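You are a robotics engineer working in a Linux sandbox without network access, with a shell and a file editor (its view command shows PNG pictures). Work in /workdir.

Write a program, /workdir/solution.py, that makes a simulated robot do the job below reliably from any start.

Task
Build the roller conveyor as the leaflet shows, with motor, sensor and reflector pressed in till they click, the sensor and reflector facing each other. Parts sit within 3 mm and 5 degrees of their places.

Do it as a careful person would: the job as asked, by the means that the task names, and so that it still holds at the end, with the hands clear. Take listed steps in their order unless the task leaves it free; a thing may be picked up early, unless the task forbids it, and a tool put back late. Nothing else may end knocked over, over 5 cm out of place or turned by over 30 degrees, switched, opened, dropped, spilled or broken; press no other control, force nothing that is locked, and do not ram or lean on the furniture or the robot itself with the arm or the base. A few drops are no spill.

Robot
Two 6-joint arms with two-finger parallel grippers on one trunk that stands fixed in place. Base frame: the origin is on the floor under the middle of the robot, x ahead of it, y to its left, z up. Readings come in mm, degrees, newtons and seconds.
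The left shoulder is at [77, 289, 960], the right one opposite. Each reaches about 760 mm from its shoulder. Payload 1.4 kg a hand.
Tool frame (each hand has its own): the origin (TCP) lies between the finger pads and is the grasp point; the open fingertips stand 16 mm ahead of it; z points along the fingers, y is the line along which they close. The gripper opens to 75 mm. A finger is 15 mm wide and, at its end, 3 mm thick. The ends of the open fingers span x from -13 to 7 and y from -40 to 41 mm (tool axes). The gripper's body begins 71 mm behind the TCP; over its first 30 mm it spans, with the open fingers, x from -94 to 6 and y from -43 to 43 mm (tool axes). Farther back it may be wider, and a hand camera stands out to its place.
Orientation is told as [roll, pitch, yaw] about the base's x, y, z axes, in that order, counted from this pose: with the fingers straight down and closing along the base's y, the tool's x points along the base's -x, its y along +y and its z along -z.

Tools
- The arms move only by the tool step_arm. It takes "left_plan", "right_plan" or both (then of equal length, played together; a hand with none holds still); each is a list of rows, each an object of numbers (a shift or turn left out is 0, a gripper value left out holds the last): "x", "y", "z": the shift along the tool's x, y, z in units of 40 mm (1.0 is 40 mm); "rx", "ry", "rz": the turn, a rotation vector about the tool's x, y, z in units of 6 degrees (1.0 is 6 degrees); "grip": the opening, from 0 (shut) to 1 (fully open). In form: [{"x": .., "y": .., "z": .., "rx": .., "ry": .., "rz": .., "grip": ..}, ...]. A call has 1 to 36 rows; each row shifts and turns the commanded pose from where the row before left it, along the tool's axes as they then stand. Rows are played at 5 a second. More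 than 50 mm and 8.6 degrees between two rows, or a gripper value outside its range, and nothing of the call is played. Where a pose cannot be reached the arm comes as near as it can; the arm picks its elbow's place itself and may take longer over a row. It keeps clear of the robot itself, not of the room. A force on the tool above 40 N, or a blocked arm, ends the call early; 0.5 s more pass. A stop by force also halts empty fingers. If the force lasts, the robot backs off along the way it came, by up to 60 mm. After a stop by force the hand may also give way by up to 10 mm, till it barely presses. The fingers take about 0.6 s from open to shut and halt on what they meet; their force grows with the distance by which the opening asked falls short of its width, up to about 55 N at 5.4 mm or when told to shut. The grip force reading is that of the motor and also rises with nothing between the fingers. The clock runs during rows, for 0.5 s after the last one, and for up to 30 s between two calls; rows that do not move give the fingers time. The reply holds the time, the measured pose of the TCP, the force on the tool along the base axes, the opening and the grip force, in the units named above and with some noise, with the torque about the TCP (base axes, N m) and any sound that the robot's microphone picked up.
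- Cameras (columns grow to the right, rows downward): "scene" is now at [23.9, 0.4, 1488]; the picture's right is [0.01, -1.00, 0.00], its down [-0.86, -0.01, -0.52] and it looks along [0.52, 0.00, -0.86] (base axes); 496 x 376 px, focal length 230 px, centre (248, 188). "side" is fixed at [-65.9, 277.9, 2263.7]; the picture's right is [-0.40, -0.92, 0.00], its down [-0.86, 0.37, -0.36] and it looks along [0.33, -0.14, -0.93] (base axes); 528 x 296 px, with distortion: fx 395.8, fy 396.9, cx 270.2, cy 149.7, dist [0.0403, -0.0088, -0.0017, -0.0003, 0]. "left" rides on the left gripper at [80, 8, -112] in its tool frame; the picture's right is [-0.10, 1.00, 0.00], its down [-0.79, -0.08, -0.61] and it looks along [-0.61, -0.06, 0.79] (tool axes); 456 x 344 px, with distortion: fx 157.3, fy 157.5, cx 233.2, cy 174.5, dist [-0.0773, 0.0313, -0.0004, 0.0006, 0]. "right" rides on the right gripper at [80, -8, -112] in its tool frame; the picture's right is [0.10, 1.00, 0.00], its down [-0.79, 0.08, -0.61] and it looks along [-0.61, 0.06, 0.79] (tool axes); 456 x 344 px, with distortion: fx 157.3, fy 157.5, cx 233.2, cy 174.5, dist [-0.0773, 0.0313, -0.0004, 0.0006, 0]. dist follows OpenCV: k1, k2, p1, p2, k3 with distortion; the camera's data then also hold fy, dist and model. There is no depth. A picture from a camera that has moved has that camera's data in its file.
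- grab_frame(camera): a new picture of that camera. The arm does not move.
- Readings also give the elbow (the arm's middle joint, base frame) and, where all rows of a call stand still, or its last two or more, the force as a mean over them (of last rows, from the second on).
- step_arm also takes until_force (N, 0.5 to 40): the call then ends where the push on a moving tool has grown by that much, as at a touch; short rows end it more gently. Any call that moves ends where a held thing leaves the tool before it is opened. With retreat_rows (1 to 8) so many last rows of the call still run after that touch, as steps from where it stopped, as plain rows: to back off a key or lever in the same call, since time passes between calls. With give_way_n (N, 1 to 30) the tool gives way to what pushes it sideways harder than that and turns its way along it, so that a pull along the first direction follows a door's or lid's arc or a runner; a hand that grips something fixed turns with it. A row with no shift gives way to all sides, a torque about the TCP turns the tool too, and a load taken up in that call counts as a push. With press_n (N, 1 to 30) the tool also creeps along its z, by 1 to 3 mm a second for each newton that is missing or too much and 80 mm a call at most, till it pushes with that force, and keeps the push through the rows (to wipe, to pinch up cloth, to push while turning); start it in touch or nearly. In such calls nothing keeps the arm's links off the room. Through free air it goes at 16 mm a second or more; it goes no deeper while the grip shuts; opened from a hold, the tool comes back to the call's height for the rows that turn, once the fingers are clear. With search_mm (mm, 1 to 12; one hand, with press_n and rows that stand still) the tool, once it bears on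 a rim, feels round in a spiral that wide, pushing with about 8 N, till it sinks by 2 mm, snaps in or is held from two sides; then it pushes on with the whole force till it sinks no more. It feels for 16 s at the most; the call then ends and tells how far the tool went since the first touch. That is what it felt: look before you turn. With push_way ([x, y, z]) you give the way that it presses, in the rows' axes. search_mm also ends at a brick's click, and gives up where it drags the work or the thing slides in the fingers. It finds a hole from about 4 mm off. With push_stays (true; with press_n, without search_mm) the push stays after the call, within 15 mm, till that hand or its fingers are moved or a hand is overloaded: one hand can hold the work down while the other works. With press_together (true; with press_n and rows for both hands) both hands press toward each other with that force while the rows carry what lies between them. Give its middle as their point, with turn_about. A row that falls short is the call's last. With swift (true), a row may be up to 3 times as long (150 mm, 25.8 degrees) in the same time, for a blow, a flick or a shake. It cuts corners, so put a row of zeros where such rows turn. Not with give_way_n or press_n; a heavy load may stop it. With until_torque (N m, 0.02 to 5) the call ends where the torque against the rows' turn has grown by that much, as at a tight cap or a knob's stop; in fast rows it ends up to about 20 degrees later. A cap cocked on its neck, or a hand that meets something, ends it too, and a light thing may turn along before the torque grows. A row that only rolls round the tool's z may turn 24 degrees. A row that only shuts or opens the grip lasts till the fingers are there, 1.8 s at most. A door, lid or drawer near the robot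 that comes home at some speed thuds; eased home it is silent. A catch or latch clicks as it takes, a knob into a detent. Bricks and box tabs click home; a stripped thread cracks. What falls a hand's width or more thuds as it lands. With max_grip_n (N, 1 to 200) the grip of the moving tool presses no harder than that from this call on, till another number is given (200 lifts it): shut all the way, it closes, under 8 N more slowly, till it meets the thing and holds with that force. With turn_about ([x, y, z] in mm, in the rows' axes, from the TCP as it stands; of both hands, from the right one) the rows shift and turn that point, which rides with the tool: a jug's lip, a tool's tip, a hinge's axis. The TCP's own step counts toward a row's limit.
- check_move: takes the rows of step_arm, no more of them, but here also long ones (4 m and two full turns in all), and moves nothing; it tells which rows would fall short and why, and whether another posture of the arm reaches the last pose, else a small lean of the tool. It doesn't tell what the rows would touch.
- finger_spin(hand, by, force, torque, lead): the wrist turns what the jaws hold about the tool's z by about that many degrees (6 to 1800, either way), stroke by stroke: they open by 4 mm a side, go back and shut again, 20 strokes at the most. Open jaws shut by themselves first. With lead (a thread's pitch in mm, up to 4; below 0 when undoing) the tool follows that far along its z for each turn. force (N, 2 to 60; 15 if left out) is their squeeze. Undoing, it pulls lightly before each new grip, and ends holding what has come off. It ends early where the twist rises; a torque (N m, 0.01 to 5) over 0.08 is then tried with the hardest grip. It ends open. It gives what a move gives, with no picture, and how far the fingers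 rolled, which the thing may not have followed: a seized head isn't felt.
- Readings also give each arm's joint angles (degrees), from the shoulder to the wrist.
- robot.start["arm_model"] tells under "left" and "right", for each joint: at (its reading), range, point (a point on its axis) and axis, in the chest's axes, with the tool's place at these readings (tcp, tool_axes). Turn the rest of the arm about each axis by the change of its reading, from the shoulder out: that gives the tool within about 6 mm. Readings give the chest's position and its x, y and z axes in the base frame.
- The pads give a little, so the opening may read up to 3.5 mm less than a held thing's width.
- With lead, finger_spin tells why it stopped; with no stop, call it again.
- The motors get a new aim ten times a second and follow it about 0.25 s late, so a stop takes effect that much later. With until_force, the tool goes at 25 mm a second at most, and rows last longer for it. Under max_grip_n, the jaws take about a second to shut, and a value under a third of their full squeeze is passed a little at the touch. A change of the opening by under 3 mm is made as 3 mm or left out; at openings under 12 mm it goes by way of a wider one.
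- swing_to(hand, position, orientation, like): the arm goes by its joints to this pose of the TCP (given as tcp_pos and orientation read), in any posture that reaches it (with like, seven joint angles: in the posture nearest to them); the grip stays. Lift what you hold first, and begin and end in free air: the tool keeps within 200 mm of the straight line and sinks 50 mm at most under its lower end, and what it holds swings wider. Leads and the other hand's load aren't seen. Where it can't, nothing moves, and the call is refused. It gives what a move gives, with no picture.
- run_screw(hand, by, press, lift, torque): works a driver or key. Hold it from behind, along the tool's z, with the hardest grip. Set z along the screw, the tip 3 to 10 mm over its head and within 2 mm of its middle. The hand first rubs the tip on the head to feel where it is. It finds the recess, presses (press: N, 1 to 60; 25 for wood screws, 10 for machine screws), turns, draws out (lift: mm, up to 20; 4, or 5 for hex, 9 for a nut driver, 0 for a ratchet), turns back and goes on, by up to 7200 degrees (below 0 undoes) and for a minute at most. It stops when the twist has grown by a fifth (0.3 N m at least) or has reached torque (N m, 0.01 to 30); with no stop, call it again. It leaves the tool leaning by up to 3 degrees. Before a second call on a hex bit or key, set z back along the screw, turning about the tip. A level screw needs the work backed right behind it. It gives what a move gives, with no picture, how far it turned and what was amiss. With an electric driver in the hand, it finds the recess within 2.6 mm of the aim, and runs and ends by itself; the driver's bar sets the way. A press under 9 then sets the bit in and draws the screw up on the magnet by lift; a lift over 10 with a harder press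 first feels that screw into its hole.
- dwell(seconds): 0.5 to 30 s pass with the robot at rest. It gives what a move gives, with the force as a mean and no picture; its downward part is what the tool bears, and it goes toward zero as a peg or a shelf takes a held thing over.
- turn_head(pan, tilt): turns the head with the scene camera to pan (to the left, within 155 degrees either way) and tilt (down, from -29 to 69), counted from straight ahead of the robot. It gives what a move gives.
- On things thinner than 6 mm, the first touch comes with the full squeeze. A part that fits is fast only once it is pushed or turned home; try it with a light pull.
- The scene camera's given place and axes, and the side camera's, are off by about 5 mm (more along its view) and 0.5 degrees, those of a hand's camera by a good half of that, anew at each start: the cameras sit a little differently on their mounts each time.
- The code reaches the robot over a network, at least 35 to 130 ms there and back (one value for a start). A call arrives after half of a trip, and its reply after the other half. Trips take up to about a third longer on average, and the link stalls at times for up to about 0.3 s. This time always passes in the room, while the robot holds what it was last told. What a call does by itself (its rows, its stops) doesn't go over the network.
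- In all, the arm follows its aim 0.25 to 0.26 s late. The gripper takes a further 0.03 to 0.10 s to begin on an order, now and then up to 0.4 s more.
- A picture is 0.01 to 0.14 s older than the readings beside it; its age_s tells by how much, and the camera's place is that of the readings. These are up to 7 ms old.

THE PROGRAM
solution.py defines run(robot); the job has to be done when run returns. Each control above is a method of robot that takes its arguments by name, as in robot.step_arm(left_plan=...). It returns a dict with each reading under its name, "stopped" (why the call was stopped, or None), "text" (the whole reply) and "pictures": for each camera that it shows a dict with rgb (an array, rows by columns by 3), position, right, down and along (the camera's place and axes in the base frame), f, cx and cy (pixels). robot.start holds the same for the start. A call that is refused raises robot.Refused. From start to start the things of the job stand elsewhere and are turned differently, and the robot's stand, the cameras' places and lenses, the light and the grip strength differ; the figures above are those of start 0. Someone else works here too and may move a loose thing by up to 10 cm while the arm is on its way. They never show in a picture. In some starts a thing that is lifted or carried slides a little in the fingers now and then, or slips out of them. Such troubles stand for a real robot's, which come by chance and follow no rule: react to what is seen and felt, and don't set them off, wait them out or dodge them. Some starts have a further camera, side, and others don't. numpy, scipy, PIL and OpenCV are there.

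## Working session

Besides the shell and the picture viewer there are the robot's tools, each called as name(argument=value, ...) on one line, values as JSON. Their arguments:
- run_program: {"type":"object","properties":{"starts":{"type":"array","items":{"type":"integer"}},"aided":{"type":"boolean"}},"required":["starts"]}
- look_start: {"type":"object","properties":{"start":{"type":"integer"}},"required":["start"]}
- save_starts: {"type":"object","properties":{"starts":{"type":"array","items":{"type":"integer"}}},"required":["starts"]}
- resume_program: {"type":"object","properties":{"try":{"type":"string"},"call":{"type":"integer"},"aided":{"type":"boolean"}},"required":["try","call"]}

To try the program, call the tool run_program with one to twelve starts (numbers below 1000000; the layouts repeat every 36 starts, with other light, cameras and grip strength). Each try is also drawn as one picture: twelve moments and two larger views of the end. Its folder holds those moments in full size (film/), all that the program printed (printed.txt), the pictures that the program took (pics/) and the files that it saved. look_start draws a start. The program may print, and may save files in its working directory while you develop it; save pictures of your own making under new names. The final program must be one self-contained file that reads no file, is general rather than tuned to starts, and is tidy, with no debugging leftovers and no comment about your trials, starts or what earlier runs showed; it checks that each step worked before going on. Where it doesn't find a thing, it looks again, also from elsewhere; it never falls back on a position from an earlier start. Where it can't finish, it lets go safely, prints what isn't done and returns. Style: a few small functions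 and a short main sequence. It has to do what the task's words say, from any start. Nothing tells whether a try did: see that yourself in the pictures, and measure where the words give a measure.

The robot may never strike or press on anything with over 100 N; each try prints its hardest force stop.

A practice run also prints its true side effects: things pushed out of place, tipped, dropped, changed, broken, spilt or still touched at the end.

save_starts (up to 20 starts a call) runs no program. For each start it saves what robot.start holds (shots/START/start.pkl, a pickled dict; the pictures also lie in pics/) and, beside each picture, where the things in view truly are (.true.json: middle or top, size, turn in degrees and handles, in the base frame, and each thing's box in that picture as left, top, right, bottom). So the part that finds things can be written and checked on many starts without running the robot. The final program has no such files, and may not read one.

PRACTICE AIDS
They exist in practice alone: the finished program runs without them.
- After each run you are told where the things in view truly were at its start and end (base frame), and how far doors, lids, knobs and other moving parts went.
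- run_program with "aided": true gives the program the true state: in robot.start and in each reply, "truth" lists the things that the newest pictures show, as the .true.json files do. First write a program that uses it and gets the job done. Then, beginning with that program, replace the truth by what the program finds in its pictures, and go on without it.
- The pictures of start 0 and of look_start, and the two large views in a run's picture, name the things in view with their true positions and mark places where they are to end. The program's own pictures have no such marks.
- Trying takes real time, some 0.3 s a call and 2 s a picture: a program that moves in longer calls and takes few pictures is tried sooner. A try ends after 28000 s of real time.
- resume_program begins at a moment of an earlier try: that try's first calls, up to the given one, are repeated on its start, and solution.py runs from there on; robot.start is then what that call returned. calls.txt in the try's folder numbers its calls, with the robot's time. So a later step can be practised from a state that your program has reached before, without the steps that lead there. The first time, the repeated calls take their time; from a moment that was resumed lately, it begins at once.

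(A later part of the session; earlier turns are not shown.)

```bash
cd /workdir; n=$(grep -n "def route" dev/final.py | cut -d: -f1); sed -n "$n,\$p" dev/final.py | head -c 29000
```

```text
    def route(self, goal, things):
        """The lowest way to these joints on which the arm and its load keep clear of all things."""
        options = [(height, ()) for height in (0, 90, 140, 190, 250)] + [(250, tucks) for tucks in ((0,), (1,), (0, 1))]
        best, partner = (-np.inf, None), self.partner.body([self.partner.joints], 15)
        for height, tucks in options:
            up, down = self.raised(self.joints, TABLE + height), self.raised(goal, TABLE + height)[::-1]
            corners = [up[-1]] + [self.tucked((self.joints, goal)[i]) for i in tucks] + [down[0]]
            across = np.concatenate([np.linspace(a, b, int(np.abs(b - a).max() / 1.5) + 2)
                                     for a, b in zip(corners, corners[1:])])
            room = np.minimum(self.room(across, self.width + 2, things),
                              clearance(self.balls([*up, *across[::2], *down]), [partner], 0).min())
            if self.load:
                room = np.minimum(room, clearance(moved(self.chain.pose(across) @ self.hold, self.load.kind.balls), things))
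            if room.min() > best[0]:
                best = room.min(), paced(up, 5) + paced(corners) + paced(down, 5)
            if room.min() > 35:
                break
        if best[0] < 0:
            raise Trouble(f'no clear way for the {self.side} arm')
        return best[1]

    def travel(self, pose, things, opening=None):
        self.bias = self.bias * (0.2 if gap(self.pose, pose)[0] > 200 else 1)
        self.follow(self.as_read(np.array(self.route(self.joints_for(pose), things))), opening)
        if self.lost or not self.load and self.room([self.joints], self.width, things) > 30:
            self.swing(self.q)

    def rest_pose(self):
        side = np.sign(self.chain.base[1])
        return flat(200, 560 * side, 980, 60 * side) @ DOWN

    @property
    def parked(self):
        return gap(self.pose, self.rest_pose())[0] < 40


def viewpoint(arm, points, distance, things, screens, swivel=0, slant=20, safety=25, across=None):
    """A clear and easy tool pose from which the camera sees some points past the screens, and its cost.

    The view is to come from a side (swivel), or else to cross another line of sight."""
    target = points.mean(0)
    heading = np.degrees(np.arctan2(*(target - arm.chain.base)[1::-1]))
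    yaw, pitch, aim, scale = (v.ravel() for v in np.meshgrid(range(-90, 91, 15), range(-56, 33, 8), (2, 12, 22), (1, 1.2, 1.5, 1.9)))
    eye = shift(*arm.mount[:3, 3]) @ turn('y', -aim) @ shift(z=distance * scale)
    poses = shift(*target) @ turn('z', heading + yaw) @ turn('y', pitch) @ DOWN @ shift(*-eye[:, :3, 3].T)
    eyes = (poses @ arm.mount)[:, :3, 3]
    if across is None:
        cost = ((aim - pitch - slant) / 15) ** 2 + ((yaw - swivel) / 35) ** 2 + 10 * (scale - 1)
    else:
        cost = ((aim - pitch - slant) / 25) ** 2 + 12 * ((eyes - target) @ across / (distance * scale)) ** 2 + 5 * (scale - 1)
    cost += ((aim - 14) / 15) ** 2 + strain(arm.chain, arm.chain.solve(poses))
    best = np.inf, 0
    for some in np.split(np.argsort(cost), range(200, len(cost), 200)):
        if cost[some[0]] < best[0]:
            total = cost[some] + effort(arm, poses[some], 75, things, safety) + 12 * screened(eyes[some], points, screens)
            best = min(best, (total.min(), some[total.argmin()]))
    return poses[best[1]], best[0]


# ---------------------------------------------------------------- calibration on the bed

ERROR_MEANS = np.r_[np.zeros(7), -0.25, -0.2, -0.6, -1.2, np.zeros(9), -3, 0, -0.014, 0]
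ERROR_SPREADS = np.r_[1.5, 0.8, 0.8, 2.5, 2.5, 2.5, 0.01, 0.2, 0.25, 0.3, 0.8, 0.01,
                      3, 3, 3, 0.004, 0.004, 0.004, 11, 9, 3, 0.006, 0.006, 1e-4]

Sighting = namedtuple('Sighting', 'q relative root')     # joints as read, the bed from the camera, and its weight


def root_of(information):
    return np.linalg.cholesky(information + 1e-9 * np.eye(6)).T


def sight_bed(view, bed, others):
    """Where the camera sees the bed, when the arm may still be some degrees off."""
    leeway, eye, fits = (15, 15, 15, 4, 4, 4), view.pose, []
    for a, b in sorted(itertools.product(range(-9, 10, 3), repeat=2), key=norm):
        view.pose = eye @ turn('x', a) @ turn('y', b)
        found = fit([view], [bed], bed.pose, leeway, COARSE, others)
        fits.append((found.quality * found.size, inv(found.motion) @ view.pose))
        if found.quality > 0.65 and found.size > 100:
            break
    view.pose = max(fits, key=lambda f: f[0])[1]
    found = fit([view], [bed], bed.pose, leeway, FINE, others)
    view.pose = inv(found.motion) @ view.pose
    return Sighting(view.q, inv(view.pose) @ bed.pose, root_of(found.information)) if found.quality > 0.55 else None


def sight_fingers(arm, views):
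    """How the camera sits on the hand, from the fingers' outlines: a twist and its weight."""
    views = [copy.copy(view) for view in views]
    for view in views:
        view.pose = arm.mount
    found = fit(views, [], np.eye(4), (2, 2, 3, 0.25, 0.25, 0.25), COARSE[2:] + FINE[3:],
                edges=[finger_edges(view.opening) for view in views])
    return untwist(inv(found.motion)), root_of(found.information) * np.sqrt(3 / len(views))


def calibrate(arm, sightings, fingers, bed):
    """Set the arm's errors so that it puts the bed where that is, from every viewpoint."""
    def misfit(errors):
        cameras = arm.camera(np.array([s.q for s in sightings]), errors)
        rows = [0.5 * s.root @ untwist(inv(camera @ s.relative) @ bed.pose) for s, camera in zip(sightings, cameras)]
        return np.concatenate(rows + [fingers[1] @ (errors[12:18] - fingers[0]), (errors - ERROR_MEANS) / ERROR_SPREADS])

    slopes = np.array([misfit(arm.errors + step) for step in np.diag(ERROR_SPREADS) / 100] - misfit(arm.errors)).T * 100
    for _ in range(8):
        rest = misfit(arm.errors)
        pull = slopes.T / np.sqrt(1 + (rest / 2) ** 2)
        arm.errors = arm.errors - ERROR_SPREADS * np.linalg.solve(pull @ slopes, pull @ rest)
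    arm.chain.place = arm.model.place @ twist(arm.errors[18:])


BED_VIEWS = [(360, 0, 20), (300, 60, 40), (300, -60, 40), (270, 70, 0), (270, -70, 0), (250, 0, 45), (250, 0, -5),
             (230, 90, 22), (230, -90, 22)]      # distance, swivel and slant


def learn_arm(arm, bed, things):
    """Look at the bed from all sides and calibrate the arm. Return whether enough views have shown it."""
    views, sightings = [], []
    for distance, swivel, slant in BED_VIEWS:
        pose, cost = viewpoint(arm, bed.middle[None], distance, things, [], swivel, slant, 20 if len(sightings) > 1 else 50)
        if np.isfinite(cost):
            with contextlib.suppress(Trouble):
                arm.travel(pose, things)
            views.append(arm.look())
            sighting = sight_bed(views[-1], bed, [t for t in things if t is not bed])
            if sighting:
                sightings.append(sighting)
                calibrate(arm, sightings, sight_fingers(arm, views), bed)
    arm.table = table_colour(views)
    return len(sightings) > 3



# ---------------------------------------------------------------- finding things on the table

COLOURS = {      # lightness and its spread, redness and greenness (all as against the table's), and how telling it is
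    'table': (0, 0.1, 0, 0, 0), 'paper': (0.05, 0.2, -0.05, -0.01, 1), 'steel': (-0.4, 0.4, -0.04, -0.008, 0.5),
    'slate': (-0.7, 0.2, -0.09, -0.02, 3), 'black': (-1.4, 0.4, -0.05, -0.015, 0.8), 'wood': (-0.45, 0.3, 0.11, -0.01, 1),
    'yellow': (-0.35, 0.45, 0.28, 0.09, 1), 'red': (-0.9, 0.45, 0.35, -0.15, 1.5), 'orange': (-0.7, 0.45, 0.39, -0.07, 1.5),
    'green': (-0.7, 0.4, -0.14, 0.22, 3), 'blue': (-0.7, 0.45, -0.32, -0.09, 1.5), 'hole': (-1.4, 1, 0, 0, 0)}
HOLDERS = CRADLE, STAND
WORK_AREA = np.array([(150, -620), (800, 680)])


def grid(area, step, z):
    x, y = np.meshgrid(*[np.arange(low, high, step) for low, high in area.T], indexing='ij')
    return np.dstack([x, y, 0 * x + z])


def table_colour(views):
    points = grid(WORK_AREA + [(80, 150), (-200, -150)], 20, TABLE).reshape(-1, 3)
    return np.median(np.concatenate([sample(v.rgb, v.pixels(points[unhidden(v, points, [])])) for v in views]), 0)


def likeness(rgb, colour):
    """How like a colour these pixels are, from 0 to 1; they are given in units of the table's colour."""
    light, spread, redness, greenness, _ = COLOURS[colour]
    r, g, b = np.moveaxis(rgb, -1, 0)
    total, hue = r + g + b + 0.15, complex(redness, greenness)
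    off = ((r - b + 1j * (g - (r + b) / 2)) / total - hue) * np.exp(-1j * np.angle(hue))
    along, across = off.real / (0.014 + 0.3 * abs(hue)), off.imag / (0.012 + 0.07 * abs(hue))
    return np.exp(-0.5 * (((np.log(total / 3.15) - light) / spread) ** 2 + along ** 2 + across ** 2))


def balance(view, table):
    """Give a view its colours in units of the table's, with broad light and shade evened out."""
    rgb = np.float32(view.rgb / table)
    grey = rgb.mean(2) + 1e-3
    bare = likeness(rgb / grey[..., None], 'table') * view.mask * np.minimum(grey, 1) ** 4
    shade = cv2.blur(bare * grey + 0.01, (41, 41)) / cv2.blur(bare + 0.01, (41, 41))
    view.tones = rgb / shade[..., None]


def evidence(view, pixels, feature):
    """For a colour: 1 where it shows, -1 on bare ground, else 0. For 'edge': the doubled direction of slopes."""
    if feature == 'edge':
        dx, dy = np.gradient(np.log(sample(view.light, pixels) @ np.ones(3, np.float32) + 12))
        return (dx + 1j * dy) ** 2 / (dx * dx + dy * dy + 0.01)
    rgb, grounds = sample(view.tones, pixels), view.grounds + ['wood'] * (feature == 'yellow')
    return np.log((likeness(rgb, feature) + 0.05) / (sum(likeness(rgb, ground) for ground in grounds) + 0.05)) / 3


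def table_rim(view, known=None):
    """Points all round the table's top. The strip that the mount hides from the head is added from later views."""
    points = grid(WORK_AREA + [(-50, -150), (250, 150)], 6, TABLE)
    pixels = view.pixels(points)
    bare = np.uint8(likeness(sample(view.tones, pixels), 'table') > 0.03) & sample(view.mask, pixels, cv2.INTER_NEAREST)
    _, labels, stats, _ = cv2.connectedComponentsWithStats(cv2.erode(bare, np.ones((3, 3))))
    top = points[labels == 1 + np.r_[stats[1:, 4], 0].argmax()]
    if known is not None:
        top = np.r_[known[::20], top[(top[:, 0] < 230) & (known[:, 1].min() < top[:, 1]) & (top[:, 1] < known[:, 1].max())]]
    hull = cv2.convexHull(np.float32(top[:, :2]))[:, 0]
    rim = np.linspace(hull, np.roll(hull, -1, 0), 20, axis=1).reshape(-1, 2)
    return np.c_[rim, np.full(len(rim), TABLE)]


def rivals(kind, things):
    """The things with which this kind cannot share a place: parts may lie on the wooden holders."""
    return [t for t in things if t.kind not in HOLDERS or kind in HOLDERS]


def unexplained(view, rim, things):
    """A mask of the pixels on the table that none of these things accounts for."""
    mask = cv2.fillPoly(0 * view.mask, [np.int32(view.pixels(rim))], 1) & view.mask
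    for thing in things:
        for solid in thing.kind.shape.solids:
            corners = apply(thing.pose, solid.corners)
            if apply(inv(view.pose), corners)[:, 2].min() > 10:
                view.outline(corners, mask, grow=1)
    return mask


def probes(shape, rest):
    """Rows of a point, the feature to look for there, and its weight."""
    def some(rows, count):
        return rows[np.random.default_rng(0).permutation(len(rows))[:count]]

    rows, shares = [], {c: COLOURS[c][4] for c in shape.colours if COLOURS[c][4]}
    for colour, share in shares.items():
        points = some(shape.patches[shape.colours == colour, :3], 48 // len(shares))
        rows += [(point, colour, share / sum(shares.values()) / len(points)) for point in apply(rest, points)]
    edges = np.c_[apply(rest, shape.points), shape.tangents @ rest[:3, :3].T]
    edges = some(edges[np.abs(edges[:, 5]) < np.abs(edges[:, 5]).min() + 0.3], 50)
    return rows + [(e[:3], 'edge', -complex(e[3], -e[4]) ** 2 * 1.2 / len(edges)) for e in edges]


def layer(views, masks, points, feature):
    """A map of the views' mean evidence for a feature on a level grid of points."""
    total, count = 0, 1
    for view, mask in zip(views, masks):
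        pixels = view.pixels(points)
        count += sample(view.mask, pixels, cv2.INTER_NEAREST)
        total += sample(mask, pixels, cv2.INTER_NEAREST) * evidence(view, pixels, feature)
    return np.complex64(total / count)


def proposals(views, masks, kind, rests, area):
    """Try a kind of thing in each of these poses, turned and shifted all over an area. Yield distinct poses, the likeliest first."""
    radius, span = kind.shape.radius, 40 if kind is LEAFLET else 90 if kind.half_turn else 180
    step = max(4, radius / 28)
    margin = int(norm(kind.shape.corners, axis=1).max() / step) + 3
    spots, wide = grid(area, step, TABLE), grid(area + np.array([[-margin], [margin + 1]]) * step, step, TABLE)
    maps, found, chosen = functools.cache(lambda z, feature: layer(views, masks, wide + [0, 0, z + 3], feature)), [], []
    for rest in rests:
        points, features, weights = (np.array(column) for column in zip(*probes(kind.shape, rest)))
        layers = [maps(z, feature) for z, feature in zip(np.round(points[:, 2] / (1.5 * step)) * 1.5 * step, features)]
        for yaw in np.arange(-span, span, min(12, 80 * step / radius)):
            cells = np.round(apply(turn('z', yaw), points)[:, :2] / step).astype(int) + margin
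            turned = np.complex64(weights * np.exp(-2j * np.radians(yaw) * (features == 'edge')))
            total = sum(values[i:i + spots.shape[0], j:j + spots.shape[1]] * weight
                        for (i, j), values, weight in zip(cells.tolist(), layers, turned)).real.copy()
            peaks = np.flatnonzero(total == cv2.dilate(total, np.ones((5, 5))))
            found += [(total.flat[i], spots.reshape(-1, 3)[i], yaw, rest) for i in peaks[np.argsort(-total.flat[peaks])[:4]]]
    for _, spot, yaw, rest in sorted(found, key=lambda f: -f[0]):
        pose = flat(*spot, yaw) @ rest
        if all(distance(kind, pose, other) > 3 * step + 0.15 * radius for other in chosen):
            chosen.append(pose)
            yield pose


def distance(kind, A, B):
    """How far the corners of a thing move between two poses."""
    corners = kind.shape.corners
    return min(norm(apply(A @ turn('z', 180 * half), corners) - apply(B, corners), axis=1).max()
               for half in {0, kind.half_turn})


def lies_on(plate, point):
    return plate.kind.shape.holds(apply(inv(plate.pose), point[None]) * [1, 1, 0] + [0, 0, -1 if plate.kind is BED else 1])[0]


def rested(kind, pose, things):
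    """The nearest pose in which a thing lies flat, on the table or on a wooden holder. On other things it may lie anyhow."""
    rest = min([*kind.rests, *kind.falls], key=lambda r: norm(r[2, :3] - pose[2, :3]))
    level = flat(0, 0, 0, yaw_of(pose @ inv(rest))) @ rest
    middle = apply(pose, kind.shape.middle[None])
    under = {t.kind for t in things if t.kind in (BED, *HOLDERS) and lies_on(t, middle[0])}
    level = shift(*(middle - apply(level, kind.shape.middle[None]))[0, :2], TABLE + 8 * bool(under)) @ level
    propped = distance(kind, pose, level) > 10 and clearance(moved(pose, kind.balls), things, 0) < 6
    return pose if BED in under or propped else level


def shown_patches(view, thing, others):
    """The pixels of the patches on a thing's faces, and how large each one shows."""
    patches = thing.kind.shape.patches
    points, normals = apply(thing.pose, patches[:, :3]), patches[:, 3:6] @ thing.pose[:3, :3].T
    areas = np.maximum(((view.pose[:3, 3] - points) * normals).sum(1), 0) * patches[:, 6]
    return view.pixels(points), areas * unhidden(view, points, [thing, *others]) + 1e-9


def colour_support(view, thing, others):
    """The mean evidence for a thing's colours where a view shows its faces."""
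    (pixels, areas), colours = shown_patches(view, thing, others), thing.kind.shape.colours
    if thing.kind in ROLLERS:
        body = areas * (np.abs(thing.kind.shape.patches[:, 0]) < 40)
        if body.sum() > 100 and (evidence(view, pixels, 'green') @ body > 0.19 * body.sum()) != (thing.kind is DRIVE_ROLLER):
            return -0.6
    support = {c: evidence(view, pixels[colours == c], c) @ areas[colours == c] / (areas[colours == c].sum() + 1)
               for c in np.unique(colours)}
    mean = np.average([0.35, *support.values()], weights=[0.7] + [COLOURS[colour][4] for colour in support]) - 0.35
    return max(mean, -0.15) if thing.kind is FRAME else mean      # a frame may mirror the table


def marking_support(view, thing, others):
    """How the red light from a thing's faces correlates with its marking."""
    if not thing.kind.marking:
        return 0
    (pixels, areas), colours = shown_patches(view, thing, others), thing.kind.shape.colours
    spread = np.cov(colours == thing.kind.marking[0], np.log(sample(view.light, pixels)[:, 0] + 2),
                    aweights=areas * np.isin(colours, thing.kind.marking))
    return spread[0, 1] / np.sqrt((spread[0, 0] + 0.002) * (spread[1, 1] + 0.05))


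def examine(view, kind, pose, others):
    """Fit a resting thing to a view from about this pose; return it with a score from about 0 to 2."""
    thing = Thing(kind, rested(kind, pose, others))
    found = fit([view], [thing], shift(*thing.middle), (6, 6, 1.5, 0.5, 0.5, 500 / kind.shape.radius), COARSE[2:8], others)
    thing.pose = found.motion @ thing.pose
    crowded = clearance(moved(thing.pose, kind.balls), rivals(kind, others), 0) < -6
    edges = visible_edges(view, [thing], others)
    shown = np.sqrt(edges.lengths @ edges.sizes / (kind.shape.lengths @ np.where(kind.shape.smooth, 0.1, 0.45)))
    return thing, (found.quality + colour_support(view, thing, others)) * shown - crowded


def scan(view, kind, pose, others):
    """Examine a pose, and others along the thing's length, of which its long edges tell nothing."""
    shifts = [x for x in (0, -8, 8, -16, 16, -24, 24, -40, 40) if abs(x) < kind.shape.radius / 3]
    found = [examine(view, kind, pose @ shift(x), others) for x in shifts]
    return found[np.argmax([score - 0.04 * bool(x) for (_, score), x in zip(found, shifts)])]


def judge(views, kind, pose, others):
    """Examine a pose in the three views that show it best."""
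    points = apply(pose, kind.shape.points[::8])
    worth = np.array([unhidden(v, points, others).mean() * v.f[0] / norm(v.pose[:3, 3] - pose[:3, 3]) for v in views]) ** 2
    best = np.argsort(-worth)[:3]
    things, scores = zip(*[examine(views[i], kind, pose, others) for i in best])
    return things[np.argmax(scores * worth[best] ** 0.2)], np.average(scores, weights=worth[best] + 1e-9)


def find(views, kind, area, rim, others):
    """The best match for a kind of thing at rest within an area, and its score."""
    masks = [unexplained(view, rim, rivals(kind, others)) for view in views]
    found = [judge(views, kind, pose, others) for pose in itertools.islice(proposals(views, masks, kind, kind.rests, area), 4)]
    best = max(found, key=lambda f: f[1])
    return max([best] + [judge(views, kind, best[0].pose @ twin, others) for twin in kind.twins[1:]], key=lambda f: f[1])


def tumbles(kind, heights):
    """Poses in which a part may have come to lie after a fall, with its lowest point at one of these heights."""
    for rest in [*kind.rests, *kind.falls]:
        x, y, z = np.ptp(apply(rest, kind.shape.corners), axis=0) / 2
        slopes = [[np.degrees(np.arcsin(rise / half)) for rise in range(-36, 37, 12) if abs(rise) < 0.7 * half] for half in (x, max(y, z))]
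        for pitch, roll, height in itertools.product(*slopes, heights):
            pose = turn('y', pitch) @ turn('x', roll) @ rest
            yield shift(z=height - apply(pose, kind.shape.corners)[:, 2].min()) @ pose


def find_fallen(views, kind, area, rim, others):
    """The best match for a part that may lie anyhow within an area, on or against other things, and its score."""
    bed = next(t for t in others if t.kind is BED)
    heights = (0, 11, 23, 35, 47, 59, 70) if norm(bed.middle[:2] - area.mean(0)) < 260 else (0, 8)
    masks = [unexplained(view, rim, [t for t in rivals(kind, others) if not t.fitted and t is not bed]) for view in views]
    poses = proposals(views, masks, kind, tumbles(kind, heights), area)
    found = [(None, 0)]
    for pose in itertools.islice((p for p in itertools.islice(poses, 200) if abs(clearance(moved(p, kind.balls), others)) < 8), 16):
        thing = Thing(kind, pose)
        for blurs in (COARSE[:4], COARSE[3:7]):
            frame = thing.pose @ shift(*kind.shape.middle)
            thing.pose = fit(views, [thing], frame, (8, 8, 8, 0.1 if kind in ROLLERS else 8, 8, 8), blurs, others).motion @ thing.pose
        found.append((thing, judge(views, kind, thing.pose, others)[1] + np.mean([marking_support(v, thing, others) for v in views]) / 3))
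    return max(found, key=lambda f: f[1])


def orient(view, part, others):
    """Tell which way round a part lies, by this view and the earlier ones. Return whether that has changed."""
    twins = [scan(view, part.kind, part.pose @ twin, others) for twin in part.kind.twins]
    votes = part.votes + np.array([score + marking_support(view, thing, others) for thing, score in twins])
    best = votes.argmax()
    part.pose, part.votes = twins[best][0].pose if best else part.pose, np.roll(votes, -best)
    return best > 0


# ---------------------------------------------------------------- keeping track of the table

STOCK = {BED: 1, LEAFLET: 1, RAIL: 2, CRADLE: 1, STAND: 1, STOP: 1, SENSOR: 1, REFLECTOR: 1, FRAME: 2,
         DRIVE_ROLLER: 1, ROLLER: 4, MOTOR: 1}


AROUND = np.array([[-130], [130]])       # how far from its old place a thing is looked for first


class Cell:
    """The arms, and all that is known to lie on the table."""

    def __init__(self, robot):
        self.robot, self.rim, self.mishaps, self.shaken = robot, None, 0, False
        self.arms = [Arm(robot, side) for side in ('left', 'right')]
        self.arms[0].partner, self.arms[1].partner = self.arms[::-1]
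        self.things, self.lost = [Thing(MOUNT, MOUNT_POSE)], []
        self.refuted = []         # things that seemed to be there, but were not
        self.put_off = set()      # kinds that have been searched for in vain, and are not needed yet

    @property
    def bed(self):
        return next(t for t in self.things if t.kind is BED)

    @property
    def assembly(self):
        return [t for t in self.things if t.kind is BED or t.fitted]

    def besides(self, *things):
        return [t for t in self.things if t not in things]

    def loose(self, kind):
        return [t for t in self.things if t.kind is kind and not t.fitted]

    def lacking(self):
        return [kind for kind in STOCK if kind not in self.put_off and sum(t.kind is kind for t in self.things) < STOCK[kind]]

    def lose(self, thing):
        self.things, self.lost = self.besides(thing), self.lost + [thing] * (self.mishaps > 0)
        self.put_off.discard(thing.kind)

    def nearest(self, point):
        return self.arms[int(point[1] < 0)]

    def use(self, arm=None):
        """Park every arm but this one."""
        for other in self.arms:
            if other is not arm and not other.parked:
                other.travel(other.rest_pose(), self.things)
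        return arm

    def look(self, arm):
        view = arm.look()
        balance(view, arm.table)
        return view

    def look_at(self, arm, points, distance, swivel=0, part=None):
        """Look at some points with this arm or else the other, and measure what shows. Return the view, if there is one."""
        for arm in arm, arm.partner:
            pose, cost = viewpoint(arm, points, distance, self.things, self.besides(part), swivel + (0, 35, -35)[self.mishaps % 3])
            if np.isfinite(cost):
                self.use(arm).travel(pose, self.things, 75)
                view = self.look(arm)
                self.rim = table_rim(view, self.rim)
                self.refresh(view, part)
                return view

    def overview(self, pan=0):
        self.use()
        self.robot.turn_head(pan=pan, tilt=60)
        view = View(self.robot.grab_frame(camera='scene')['pictures']['scene'])
        balance(view, table_colour([view]))
        self.rim = table_rim(view) if self.rim is None else self.rim
        return view

    def gather(self, views, demands, kinds=STOCK):
        """Add the lacking things that the views show, the clearest first. Return where others might lie."""
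        hunches = {}
        for demand, kind in itertools.product(demands, kinds):
            while kind in self.lacking():
                others = self.things + [t for t in self.refuted if t.kind is kind]
                thing, score = hunches[kind] = find(views, kind, WORK_AREA, self.rim, others)
                if score < demand:
                    break
                self.things.append(thing)
        return [thing.middle for thing, score in hunches.values() if 0.35 < score < demands[-1]]

    def blind_spots(self, views):
        """Points over the free table, the one that the views have shown least first."""
        points = grid(WORK_AREA + [(40, 80), (-60, -80)], 15, TABLE + 15).reshape(-1, 3)
        points = points[clearance(np.c_[points, np.zeros(len(points))][:, None], rivals(ROLLER, self.things), 0) > 10]
        seen = sum(unhidden(v, points, self.things) * (v.f[0] / norm(points - v.pose[:3, 3], axis=1)) ** 2 for v in views)
        near = np.exp(-(norm(points[:, None, :2] - points[None, :, :2], axis=2) / 30) ** 2)
        return points[np.argsort(-near @ (1 / (seen + 0.03)))]

    def confirm(self, thing):
        """Look at a thing from up to three sides, and strike it out if it does not show. Return the views."""
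        views = []
        for swivel, reach in (0, 270), (40, 170 + thing.kind.shape.radius / 2), (-40, 170 + thing.kind.shape.radius / 2):
            if thing in self.things and not thing.sure:
                views += filter(None, [self.look_at(self.nearest(thing.middle), thing.spots(), reach, swivel, thing)])
        if views and not thing.sure and thing in self.things:
            self.lose(thing)
        self.refuted += [thing] * (thing not in self.things)
        thing.belief = 1
        return views

    def seek(self, kind, spot):
        """Look from several sides for a part that has fallen near a spot."""
        arm, points = self.nearest(spot), np.c_[circle(*spot[:2], 70, 8), np.full(8, TABLE + 40)]
        views = list(filter(None, [self.look_at(arm, points, 260, swivel) for swivel in (-55, 0, 55)]))
        for view in views:
            view.grounds = ['table', 'slate']
        others = self.things + [t for t in self.refuted if t.failed]
        thing, score = find_fallen(views, kind, spot[:2] + AROUND, self.rim, others) if views else (None, 0)
        if score > 0.55:
            thing.belief, thing.score = 1, score
            self.things.append(thing)

    def complete(self, wanted):
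        """Search the table, from ever new viewpoints, till every thing has been found and seen from near by."""
        views, tried, hunches = [], [], []
        for thing in self.loose(wanted):
            if len(thing.failed) > max(2, 10 * thing.score - 4):
                self.lose(thing)
                self.refuted.append(thing)
        if not self.loose(wanted):
            self.put_off.discard(wanted)
        while len(tried) < 24:
            while self.lost:
                thing = self.lost.pop()
                if thing.kind in self.lacking():
                    self.seek(thing.kind, thing.middle)
            if self.lacking() and not views:
                views = [self.overview()]
                hunches = self.gather(views, (0.8, 0.65))
            unsure = max((t for t in self.things if not t.sure), key=lambda t: t.pose[1, 3], default=None)
            if unsure:
                spot, fresh = unsure.middle, self.confirm(unsure)
            elif not self.lacking():
                break
            else:
                spot = next(p for p in [*hunches, *self.blind_spots(views)] if all(norm(p - other) > 70 for other in tried))
                points = spot + np.c_[circle(0, 0, 25, 8), np.zeros(8)]
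                fresh = list(filter(None, [self.look_at(self.nearest(spot), points, 270, (0, 40, -40)[len(tried) % 3])]))
            tried.append(spot)
            if views and fresh:
                views += fresh
                hunches = self.gather([views[0], views[-1]], (0.7, 0.55))
        self.make_do(wanted)

    def make_do(self, wanted):
        """For what a search has not found, go by what showed faintly, or look whether it has fallen onto the bed."""
        faint = [t for t in self.refuted if t.kind is wanted and t.score > 0.42 and not t.failed]
        if faint and not self.loose(wanted)
```

```bash
cd /workdir; n=$(grep -n "def make_do" dev/final.py | cut -d: -f1); sed -n "$n,\$p" dev/final.py | head -c 26000
```

```text
    def make_do(self, wanted):
        """For what a search has not found, go by what showed faintly, or look whether it has fallen onto the bed."""
        faint = [t for t in self.refuted if t.kind is wanted and t.score > 0.42 and not t.failed]
        if faint and not self.loose(wanted):
            self.things.append(max(faint, key=lambda t: t.score))
            self.refuted.remove(self.things[-1])
        for kind in self.lacking():
            if self.mishaps and kind not in HOLDERS:
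                self.seek(kind, self.bed.middle)
        self.put_off.update(self.lacking())
        if not self.loose(wanted):
            self.refuted = []
            raise Trouble(f'no {wanted.name} is to be found')

    def doubt_holders(self, part=None):
        """A wooden holder may have been moved along with the part on it."""
        for holder in self.besides(part):
            if holder.kind in HOLDERS and (part is None or lies_on(holder, part.middle)):
                holder.belief = 0

    def refresh(self, view, part):
        """Measure a part, and the things that a view shows well. Those that have gone are looked for nearby."""
        for thing in sorted(self.besides(*self.assembly), key=lambda t: t is not part):
            kind, others = thing.kind, self.besides(thing)
            shown = unhidden(view, apply(thing.pose, kind.shape.points[::4]), others).mean()
            far = norm(thing.middle - view.pose[:3, 3]) > 300 + kind.shape.radius
            if thing is not part and (kind in (MOUNT, LEAFLET) or far or shown < 0.7):
                continue
            found, score = (scan if thing is part else examine)(view, kind, thing.pose, others)
            if score < 0.6:
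                nearby = find([view], kind, thing.middle[:2] + AROUND, self.rim, others)
                found, score = nearby if nearby[1] > max(score + 0.15, 0.6) else (found, score)
            if distance(kind, thing.pose, found.pose) > 20:
                thing.votes = 0.0
                self.doubt_holders(thing)
            thing.score = max(thing.score, score)
            thing.belief = 1 if score > (0.42 if kind is FRAME else 0.58) else thing.belief - 3.3 * max(0.4 - score, 0)
            thing.pose = found.pose if score > 0.4 else thing.pose
            if thing is part and score < 0.25:
                self.lose(thing)
            elif thing is part and score > 0.4:
                orient(view, part, others)

    def follow_bed(self):
        """If the bed has been moved, move all that is fitted along with it and return True."""
        view, assembly, before = self.overview(), self.assembly, self.bed.pose
        found, score = find([view], BED, before[:2, 3] + AROUND, self.rim, self.besides(*assembly))
        if score < 0.55 or distance(BED, before, found.pose) < 7:
            return False
        for thing in assembly:
            thing.pose = found.pose @ inv(before) @ thing.pose
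        return True


def get_to_know(cell):
    """Find the things from above, calibrate both arms on the bed, and search for what is still lacking."""
    for arm in cell.arms:
        arm.swing(arm.model.solve(arm.rest_pose()))
    for pan in (0, 15, -15):
        if set(cell.lacking()) & {BED, LEAFLET, SENSOR, REFLECTOR}:
            view = cell.overview(pan)
            cell.gather([view], (0.5,), (BED, LEAFLET))
            cell.gather([view], (0.8, 0.65))
    if set(cell.lacking()) & {BED, LEAFLET}:
        raise Trouble('the bed and the leaflet are not both in sight')
    for _ in range(3):
        learnt = [learn_arm(cell.use(arm), cell.bed, cell.things) for arm in cell.arms]
        cell.things[0].pose = cell.arms[0].chain.place @ inv(cell.arms[0].model.place) @ MOUNT_POSE
        if not cell.follow_bed() and all(learnt):
            return
    raise Trouble("the hands' cameras do not find the bed")




# ---------------------------------------------------------------- handling the parts

Step = namedtuple('Step', 'kind seat entries tilt')      # entries: the heights over its seat at which a part may catch
STEPS = ([Step(MOTOR, flat(-80, 0, 0, 90), [4.6], 9)]
         + [Step(FRAME, flat(0, 46, 0, 0), [34, 12.6], 0), Step(FRAME, flat(0, -46, 0, 180), [12.6], 0)]
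         + [Step(ROLLER if x > -80 else DRIVE_ROLLER, flat(x, 0, 45, 90), [24.3, 15], 8) for x in SLOTS]
         + [Step(RAIL, flat(0, y, 58.1, 0), [11.5], 0) for y in (46, -46)]
         + [Step(STOP, flat(106, 0, 26.3, 90), [32, 17], 8),
            Step(SENSOR, flat(40, -88, 0, 90), [12.2], 7), Step(REFLECTOR, flat(40, 88, 0, -90), [12.2], 7)])
HOVER = 50                               # the height over its seat at which a part is clear of all
CLICKING = MOTOR, *POSTS
ATTEMPTS = 4
AWKWARD = 24                             # a grasp that costs more is worth some preparation


def seats_of(cell, step):
    """The poses in which a part is at home. Those that rest on the frames follow the frames' play."""
    seat = cell.bed.pose @ step.seat
    plays = [untwist(inv(seat) @ t.pose @ inv(cell.bed.pose @ t.seat) @ seat) for t in cell.assembly
             if t.kind is FRAME and step.seat[2, 3] > 0 and abs(t.seat[1, 3] - step.seat[1, 3]) < 50]
    if plays:
        seat = seat @ twist(np.mean(plays, 0) * [1, 1, 0, 0, 0, 1])
    rolls = LEANS if step.kind in ROLLERS else [0]
    return np.array([seat @ turn('z', 180 * half) @ turn('x', roll) for half in {0, step.kind.half_turn} for roll in rolls])


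def plan_for(cell, part, step):
    return Plan(cell, part, seats_of(cell, step), step.entries[0] + 8)


def hover_over(arm, tool, least, opening, things):
    """Travel to the lowest pose over this one that leaves room all round."""
    poses = np.array([arm.over(tool, height) for height in np.linspace(least, 160, 5)])
    room = arm.room(arm.joints_for(poses), opening, things)
    arm.travel(poses[np.minimum(room, 12).argmax()], things, None if arm.load else opening)


def lower(arm, tool, height, bend=None):
    """Move straight to a height over a tool pose."""
    arm.glide([arm.over(tool, h) for h in np.linspace(arm.pose[2, 3] - tool[2, 3], height, 4)[1:]], bend)


def side_places(cell, part, wanted):
    """Places on the table for a part that is in the way, and how much each would still be in the way of these parts."""
    places = free_places(part, cell.besides(part), cell.rim)
    apart = np.min([norm(places[:, :3, 3] - t.middle, axis=1) for t in wanted] + [np.full(len(places), 240)], 0)
    return places, (240 - apart) / 5


def make_room(cell, plan, take):
    """If a part is awkward to get at, see whether a neighbour had better be moved first. Return a part and its grasp."""
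    options = [(take.cost, plan.part, take)]
    for other in cell.besides(plan.part, *cell.assembly):
        if take.cost > AWKWARD and other.kind in STOCK and other.kind.grips is not None and norm(other.middle - plan.part.middle) < 250:
            eased = plan.take(other).cost + 4 + 8 * (other.kind in POSTS)
            if eased < take.cost:
                places, cost = side_places(cell, other, [plan.part])
                after = put_costs(cell.arms, other.kind, places, cell.besides(other)) + cost[:, None, None]
                removal = best_take(cell.arms, other, after.min(0, initial=np.inf), cell.besides(other))
                options.append((eased + removal.cost / 2, other, removal))
    return min(options, key=lambda option: option[0])[1:]


def choose(cell, step):
    """Take a close look at the handiest part for a step, and plan what to grasp and how."""
    parts = cell.loose(step.kind)
    parts = [t for t in parts if lies_on(cell.bed, t.middle)] or parts
    seated = plan_for(cell, parts[0], step).seated
    takes = [best_take(cell.arms, t, np.minimum(seated, REGRASP + 3), cell.besides(t)) for t in parts]
    part, take = min(zip(parts, takes), key=lambda pair: pair[1].cost)
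    cell.look_at(take.arm, part.spots(), 170 + part.kind.shape.radius / 2, 0, part)
    cell.complete(step.kind)
    if part not in cell.things:
        raise Trouble(f'the {part.kind.name} is not where it was')
    plan = plan_for(cell, part, step)
    part, take = make_room(cell, plan, plan.take())
    return part, take


def close_in(cell, arm, part, take):
    """Bring the open fingers round a part, looking as the hand comes down."""
    expected, planned = part.pose, inv(part.pose) @ take.tool
    hover_over(arm, take.tool, 65, take.opening, cell.things)
    views = [cell.look(arm)]
    cell.refresh(views[0], part)
    if not part.sure or norm(apply(part.pose, part.kind.shape.corners) - apply(expected, part.kind.shape.corners), axis=1).max() > 22:
        raise Trouble(f'the {part.kind.name} is not where it was')
    for height in (30, 0):
        tool = part.pose @ planned
        lower(arm, tool, height)
        if gap(arm.pose, arm.over(tool, height))[0] > 22:
            raise Trouble(f'something is in the way to the {part.kind.name}')
        arm.settle(arm.over(tool, height), 2.2)
        views.append(cell.look(arm))
        for some in (views[-1:], views):
            found = fit(some, [part], shift(*part.middle), (3, 3, 2, 0.5, 0.5, 3), COARSE[2:], cell.besides(part), wary=len(some) > 1)
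            if found.quality < max(0.35 - 0.05 * len(part.failed), 0.2):
                raise Trouble(f'the {part.kind.name} is not where it was')
        part.pose = found.motion @ part.pose
    if orient(views[-1], part, cell.besides(part)):
        raise Trouble(f'the {part.kind.name} lies another way round')
    tool = part.pose @ planned
    arm.settle(tool, 2)
    return tool


def pick(cell, part, take):
    """Grasp a part, lift it, and see how it sits in the fingers."""
    part.failed.append(take.grasp)
    if take.tool is None:
        raise Trouble(f'no way to grasp the {part.kind.name}')
    arm, kind = cell.use(take.arm), part.kind
    tool = close_in(cell, arm, part, take)
    for attempt in range(3):
        slack = untwist(inv(arm.pose) @ tool) * [1, 0, 1, 0, 1, 0]
        arm.grip(0)
        if -5 < arm.width - kind.widths[take.grasp] < 2:
            break
        arm.grip(take.opening)
        if attempt or norm(untwist(inv(tool) @ part.pose @ kind.grips[take.grasp])[3:]) < 0.1:
            arm.settle(shift(z=3 * attempt + 3) @ tool, 1.5)
    else:
        raise Trouble(f'the {kind.name} is not in the fingers as it should be')
    arm.grasp, part.score = part.failed.pop(), np.inf
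    cell.things.remove(part)
    arm.load, arm.hold = part, twist(slack) @ inv(kind.grips[take.grasp])
    arm.rise(45)
    sight_load(arm, [cell.look(arm)], cell.things, 1.5)
    return arm


def refit(views, part, starts, frame, leeway, others):
    """Fit a part from several poses, the likeliest first. Leave it in the best, and return that fit's quality."""
    options = []
    for part.pose in starts:
        found = fit(views, [part], frame, leeway, COARSE[1:] + FINE[-1:], others, wary=True)
        part.pose = found.motion @ part.pose
        support = np.mean([colour_support(view, part, others) for view in views])
        options.append((found.quality + support - 0.09 * bool(options), found.quality, part.pose))
    _, quality, part.pose = max(options, key=lambda option: option[0])
    return quality


def sight_load(arm, views, others, sideways, tool=None):
    """Measure how the part sits between the pads, where it may have slid down or swung round."""
    tool, part = arm.pose if tool is None else tool, arm.load
    frame = tool @ shift(z=PAD) @ turn('y', np.degrees(np.arctan2(-tool[2, 0], -tool[2, 2])))
    local, radius = inv(frame) @ tool @ arm.hold, part.kind.shape.radius
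    slides = [*shift(z=np.arange(0, min(np.ptp(apply(local, part.kind.shape.corners)[:, 2]) / 2.5, 25), 4)),
              *turn('y', np.array([-450, 450]) / radius), *[shift(x) for x in (-10, 10, -20, 20) if abs(x) < radius / 5]]
    quality = refit(views, part, frame @ slides @ local, frame, (sideways, 0.7, 3, 0.7, 3, 0.7), others)
    if quality < 0.25:
        raise Trouble(f'the {part.kind.name} does not show in the fingers')
    arm.hold = inv(tool) @ part.pose


def release(arm):
    arm.relax()
    arm.grip(opened(arm.width + 1.5, 4))
    arm.rise(50)


def let_go(cell, arm):
    cell.things.append(arm.load)
    arm.load = None
    release(arm)


def set_down(cell, arm, place):
    """Lower the held part onto the table till it touches, and let go."""
    hover_over(arm, place @ inv(arm.hold), 35, arm.width, cell.things)
    sight_load(arm, [cell.look(arm)], cell.things, 0.3)
    tool = place @ inv(arm.hold)
    lower(arm, tool, 6)
    arm.settle(shift(z=5) @ tool, 2, (40, 40, 50))
    for depth in (2, 6, 10):
        lower(arm, tool, -depth, 0)
        if arm.pose[2, 3] > tool[2, 3] - depth + 3:
            break
    arm.load.pose = rested(arm.load.kind, place, [])
    let_go(cell, arm)


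def putting(cell, arm, places):
    """The cost of letting go at these poses of the held part, or a little above them if the fingers stand out under it."""
    return np.min([effort(arm, shift(z=3 + drop) @ places @ inv(arm.hold), opened(arm.width, 4), cell.things, 0) + 2 * drop
                   for drop in (0, 6, 13)], 0)


def put_aside(cell, arm, wanted=()):
    """Set the held part down where it is not in the way of the wanted ones."""
    places, cost = side_places(cell, arm.load, wanted)
    cost += putting(cell, arm, places)
    if not np.isfinite(cost).any():
        raise Trouble(f'no way to put the {arm.load.kind.name} down')
    set_down(cell, cell.use(arm), places[cost.argmin()])


def hand_over(cell, arm, plan):
    """Pass the held part to the other hand, which comes at it along its fingers."""
    part, other = arm.load, arm.partner
    pose, grasp = plan.meeting(arm)
    arm.travel(pose @ inv(arm.hold), cell.things)
    part.pose, grip = arm.held, part.kind.grips[grasp]
    other.travel(part.pose @ grip @ shift(z=-60), cell.things + [part], 50)
    for back in (25, 0):
        view = cell.look(other)
        quality = refit([view], part, [part.pose, *part.pose @ turn('x', [-10, 10])], part.pose @ grip, (6, 6, 6, 3, 3, 3), cell.things)
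        if quality < 0.25:
            raise Trouble(f'the {part.kind.name} does not show in the fingers')
        other.glide([part.pose @ grip @ shift(z=-back)])
        other.settle(part.pose @ grip @ shift(z=-back), 2.5)
    other.grip(0)
    if abs(other.width - part.kind.widths[grasp]) > 3:
        giver, other, opening = other, arm, 50
    else:
        giver, opening = arm, opened(arm.width, 12)
        other.load, other.grasp, other.hold, arm.load = part, grasp, inv(grip), None
    giver.grip(opening)
    giver.glide(giver.pose @ shift(z=-np.array([20, 40, 60])))
    sight_load(cell.use(other), [cell.look(other)], cell.things, 4)


def watch(cell, arm, seat, slant):
    """Bring the other arm's camera to see the held part over its seat from the side. Return the arms that see it."""
    tools = shift(z=np.array([30, 10, 80])) @ seat @ inv(arm.hold)
    postures = [arm.joints, *np.where(np.isnan(arm.chain.solve(tools)), arm.joints, arm.chain.solve(tools))]
    part = Thing(arm.load.kind, tools[0] @ arm.hold)
    sight, things = part.middle - (tools[0] @ arm.mount)[:3, 3], [*cell.things, Thing(part.kind, arm.held)]
    for margin in (40, 20):
        pose, cost = viewpoint(arm.partner, part.spots(24), 215, things + [arm.body(postures, margin)],
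                               cell.things + [arm.body(postures[1:2])], slant=slant, across=sight / norm(sight))
        with contextlib.suppress(Trouble):
            if np.isfinite(cost):
                arm.partner.travel(pose, things, 75)
                return [arm, arm.partner]
    return [arm]


def sight_assembly(cell, arm, part):
    """A view that is set right by the assembly in it, and the motion from the arm's world to the true one."""
    view, assembly = cell.look(arm), cell.assembly
    found = fit([view], assembly, shift(*part.middle), (4, 4, 4, 1, 1, 1), COARSE[1:], [part, *cell.besides(part, *assembly)])
    if found.quality < 0.4:
        raise Trouble('the bed is not where it was')
    view.pose = inv(found.motion) @ view.pose
    return view, inv(found.motion)


def measure_play(cell, views, part):
    """Find how the frames stand and lean within the play of their pins."""
    for frame in [t for t in cell.assembly if t.kind is FRAME]:
        frame.pose = seat = cell.bed.pose @ frame.seat
        frame.pose = fit(views, [frame], seat, (1, 1, 0.1, 1, 0.1, 0.5), FINE, [part, *cell.besides(part, frame)]).motion @ seat


class Fitting:
    """Puts the part that an arm holds into one of a step's seats."""

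    def __init__(self, cell, arm, step, index):
        self.cell, self.arm, self.step, self.index = cell, arm, step, index
        self.part, self.seat, self.arms = arm.load, seats_of(cell, step)[index], [arm]
        self.attempt, arm.clicked = 0, False

    def locate(self):
        """Measure where the seat lies for this arm."""
        self.part.pose = self.arm.held
        view, motion = sight_assembly(self.cell, self.arm, self.part)
        self.seat = inv(motion) @ seats_of(self.cell, self.step)[self.index]
        return view, motion

    def views(self):
        view, motion = self.locate()
        return [view] + [sight_assembly(self.cell, other, self.part)[0] for other in self.arms[1:]], motion

    def sight(self):
        """Measure the seat, and with both cameras the part in the fingers."""
        views, motion = self.views()
        measure_play(self.cell, views, self.part)
        sight_load(self.arm, views, self.cell.things, 3 if len(views) > 1 else 0.3, motion @ self.arm.pose)
        self.seat = inv(motion) @ seats_of(self.cell, self.step)[self.index]

    def heights(self):
        """How far the part's corners are above their places."""
        corners = self.part.kind.shape.corners
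        return apply(self.arm.held, corners)[:, 2] - apply(self.seat, corners)[:, 2]

    def dip(self, offset, entry, room):
        """Hold the part at an offset with some room over an entry, so that the shoulder alone swings it in, and do that."""
        arm, length = self.arm, self.part.kind.shape.corners[:, 0].max()
        for round_ in range(8):
            goal = shift(z=entry) @ self.seat @ offset
            joints, point = arm.joints_for(goal @ inv(arm.hold)), goal[:3, 3]
            way = arm.chain.levers(joints, point)[1, :3]
            over = arm.chain.pose(joints + SHOULDER * np.degrees(room / way[2]))
            if gap(arm.pose, over)[0] > 10:
                lower(arm, over, 0)
            elif not arm.nudge(over, point, 0.7 + 0.1 * round_, np.maximum(np.array([0.25, 0.25, 0.6]) * length, 15), way):
                break
            (self.sight if self.attempt % 2 and round_ == 0 else self.locate)()
        arm.dip(self.heights().mean() - entry + 6, point)

    def passed(self, entry):
        return self.heights().max() < entry - 2.5

    def easiest(self, offsets, entry, gains=0):
        """Which of some offsets over an entry suits the arm best; on later tries, the next best."""
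        tools = shift(z=entry) @ self.seat @ offsets @ inv(self.arm.hold)
        cost = effort(self.arm, tools, self.arm.width, self.cell.things, 0) - gains
        return np.argsort(cost)[self.part.tries % max(1, (cost < cost.min() + 12).sum())]

    def lean_in(self, entry):
        """Dip one end of the part between the frames, slide it up to the frame at that end, and level it."""
        arm, roll, ends = self.arm, inv(flat(*self.seat[:3, 3], yaw_of(self.seat))) @ self.seat, np.array([[1], [-1]])
        offsets = inv(roll) @ shift(ends * [-4, 3.3, 2]) @ turn('y', ends * [1, 1, 0] * self.step.tilt) @ roll
        start, *onward = offsets[self.easiest(offsets[:, 0], entry)]
        self.dip(start, entry + 6, 8)
        for offset, height in zip(onward, (entry - 1, entry - 8)):
            arm.glide([shift(z=height) @ self.seat @ offset @ inv(arm.hold)], 0, 0.5)
        if not self.passed(entry - 1):
            arm.dip(5, self.seat[:3, 3])

    def drop_in(self):
        """Lower the part into its seat, on later tries a little aside."""
        arm, entries, turns = self.arm, self.step.entries, self.part.tries
        aside = np.array([np.cos(2.4 * turns), np.sin(2.4 * turns)]) * 0.7 * np.sqrt(turns // 2)
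        for above, entry in zip([99] + entries, entries):
            if self.step.tilt and entry == entries[0]:
                self.lean_in(entry)
                self.locate()
                along = (inv(self.seat) @ arm.held)[0, 3]
                aside[0] = along - np.clip(along, -1, 1)
            elif not self.passed(entry):
                self.dip(shift(*aside), entry, min(above - entry - 4, 8))
                self.locate()
            if not self.passed(entry):
                arm.rub(4)
                self.locate()
            if not self.passed(entry):
                return False
        for force in (3, 3, 6, 8):
            if force == 3 or self.heights().mean() > 2.5:
                arm.push(arm.pressing((0, 0, -force)))
        self.centre()
        felt = self.heights()
        self.sight()
        heights = np.maximum(felt, self.heights())
        return heights.mean() < 0.4 * entries[-1] and heights.max() < 0.6 * entries[-1]

    def centre(self):
        """Shift the seated part to the middle of its play. A frame that leans under it is stood up that way."""
        arm, home = self.arm, self.cell.bed.pose @ self.step.seat
        for round_ in range(4):
            views, motion = self.views()
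            self.part.pose = home @ shift(*(inv(home) @ motion @ arm.held)[:2, 3])
            found = fit(views, [self.part], home, (3, 1, 0.5, 0.1, 0.3, 0.5), FINE, self.cell.things)
            off = (inv(home) @ found.motion @ self.part.pose)[:2, 3]
            off *= np.abs(off) > (1.2, 2.2)
            if round_ == 3 or not off.any():
                return
            arm.relax()
            arm.nudge(shift(*[0, 0, 0.5] - home[:3, :2] @ off) @ arm.pose, home[:3, 3], 0, (30, 30, 30))

    def slide_in(self):
        """Set the part's foot down with a corner in its socket, slide it into that corner, and stand it up."""
        arm, entry, corners = self.arm, self.step.entries[0], np.array([45, 135, 225, 315])
        offsets = turn('z', corners) @ shift(-6.5 if self.part.kind is MOTOR else -4) @ turn('y', self.step.tilt) @ turn('z', -corners)
        ways = (self.seat @ turn('z', corners))[:, :3, 0]
        best = self.easiest(offsets, entry, ways @ (self.seat[:3, 3] - arm.chain.base) / 125)
        self.dip(offsets[best], entry, 8)
        self.slide(ways[best])
        if norm(self.aside()) > 7:
            return False
        upright = untwist(inv(arm.held) @ shift(*arm.held[:3, 3] - self.seat[:3, 3]) @ self.seat)
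        arm.glide([arm.held @ twist(share * upright) @ inv(arm.hold) for share in (0.33, 0.67, 1)],
                  arm.pressing(ways[best] - [0, 0, 3]), 0.8)
        arm.push(arm.pressing((0, 0, -4)))
        self.locate()
        if self.heights().mean() > 0.6 * entry:
            arm.rub(4)
            self.locate()
        return self.heights().mean() < 2.5 + 0.3 * entry + self.attempt / 2 and norm(self.aside()) < 7

    def aside(self):
        return (self.arm.held - self.seat)[:3, 3] * [1, 1, 0]

    def slide(self, way):
        """Slide the tilted part on the rim, towards the corner that lies this way, till it sinks."""
        arm, height = self.arm, self.heights().mean()
        for force in (1, 2, 3):
            heading = (3 * way - self.aside()) / norm(3 * way - self.aside())
            arm.glide([shift(*heading * mm) @ arm.pose for mm in (2, 4, 6)], arm.pressing(force * heading - [0, 0, 2.5]))
            if self.aside() @ way > (-1.5 if self.heights().mean() < height - 2 else 1.5):
                return

    def press(self, point, *forces):
        """Press down with a point that rides with the tool, ever harder, till there is a click."""
        self.arms = [self.cell.use(self.arm)]
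        for force in forces:
            with contextlib.suppress(Trouble):
                if not self.arm.clicked:
                    self.arm.push(self.arm.bend(np.array([0, 0, -force]), point))

    def poke(self):
        """Press on the top of the part, which has been let go, with the shut fingers."""
        arm, tips = self.arm, np.array([1, 0, 16.0])
        top = (self.seat @ shift(z=self.part.kind.shape.corners[:, 2].max()))[:3, 3]
        tool = shift(*top - (arm.pose @ shift(*tips))[:3, 3]) @ arm.pose
        arm.grip(0)
        lower(arm, tool, 9)
        arm.settle(shift(z=8) @ tool, 1.5)
        arm.dip(9, top)
        self.press(tips, 15, 21, 27)
        arm.relax()
        arm.rise(45)

    def insert(self):
        """Get the part in. Where it stays on a rim, lift it, look anew and try again."""
        arm = self.arm
        hover_over(arm, self.seat @ inv(arm.hold), HOVER, arm.width, self.cell.things)
        for self.attempt in range(ATTEMPTS):
            self.arms = watch(self.cell, arm, self.seat, (50, 20, 70)[self.attempt % 3])
            self.sight()
            if self.slide_in() if self.part.kind in CLICKING else self.drop_in():
                return
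            self.part.tries += 1
            arm.relax()
            arm.rise(HOVER - self.heights().mean())
        self.part.failed.append(arm.grasp)
        raise Trouble(f'the {self.part.kind.name} does not go in')

    def check(self):
        """Measure the part that has been let go against the bed, and count it as fitted if it is at home."""
        cell, part, lift = self.cell, self.part, self.step.entries[-1]
        part.pose = seat = seats_of(cell, self.step)[0]
        part.seat, views = inv(cell.bed.pose) @ seat, []
        for arm in self.arms:
            with contextlib.suppress(Trouble):
                views.append(sight_assembly(cell, arm, part)[0])
        slope = np.degrees(lift / part.kind.shape.corners[:, 0].max()) / 2
        starts = [seat, *shift(z=lift / 2) @ seat @ turn('y', [-slope, s
```

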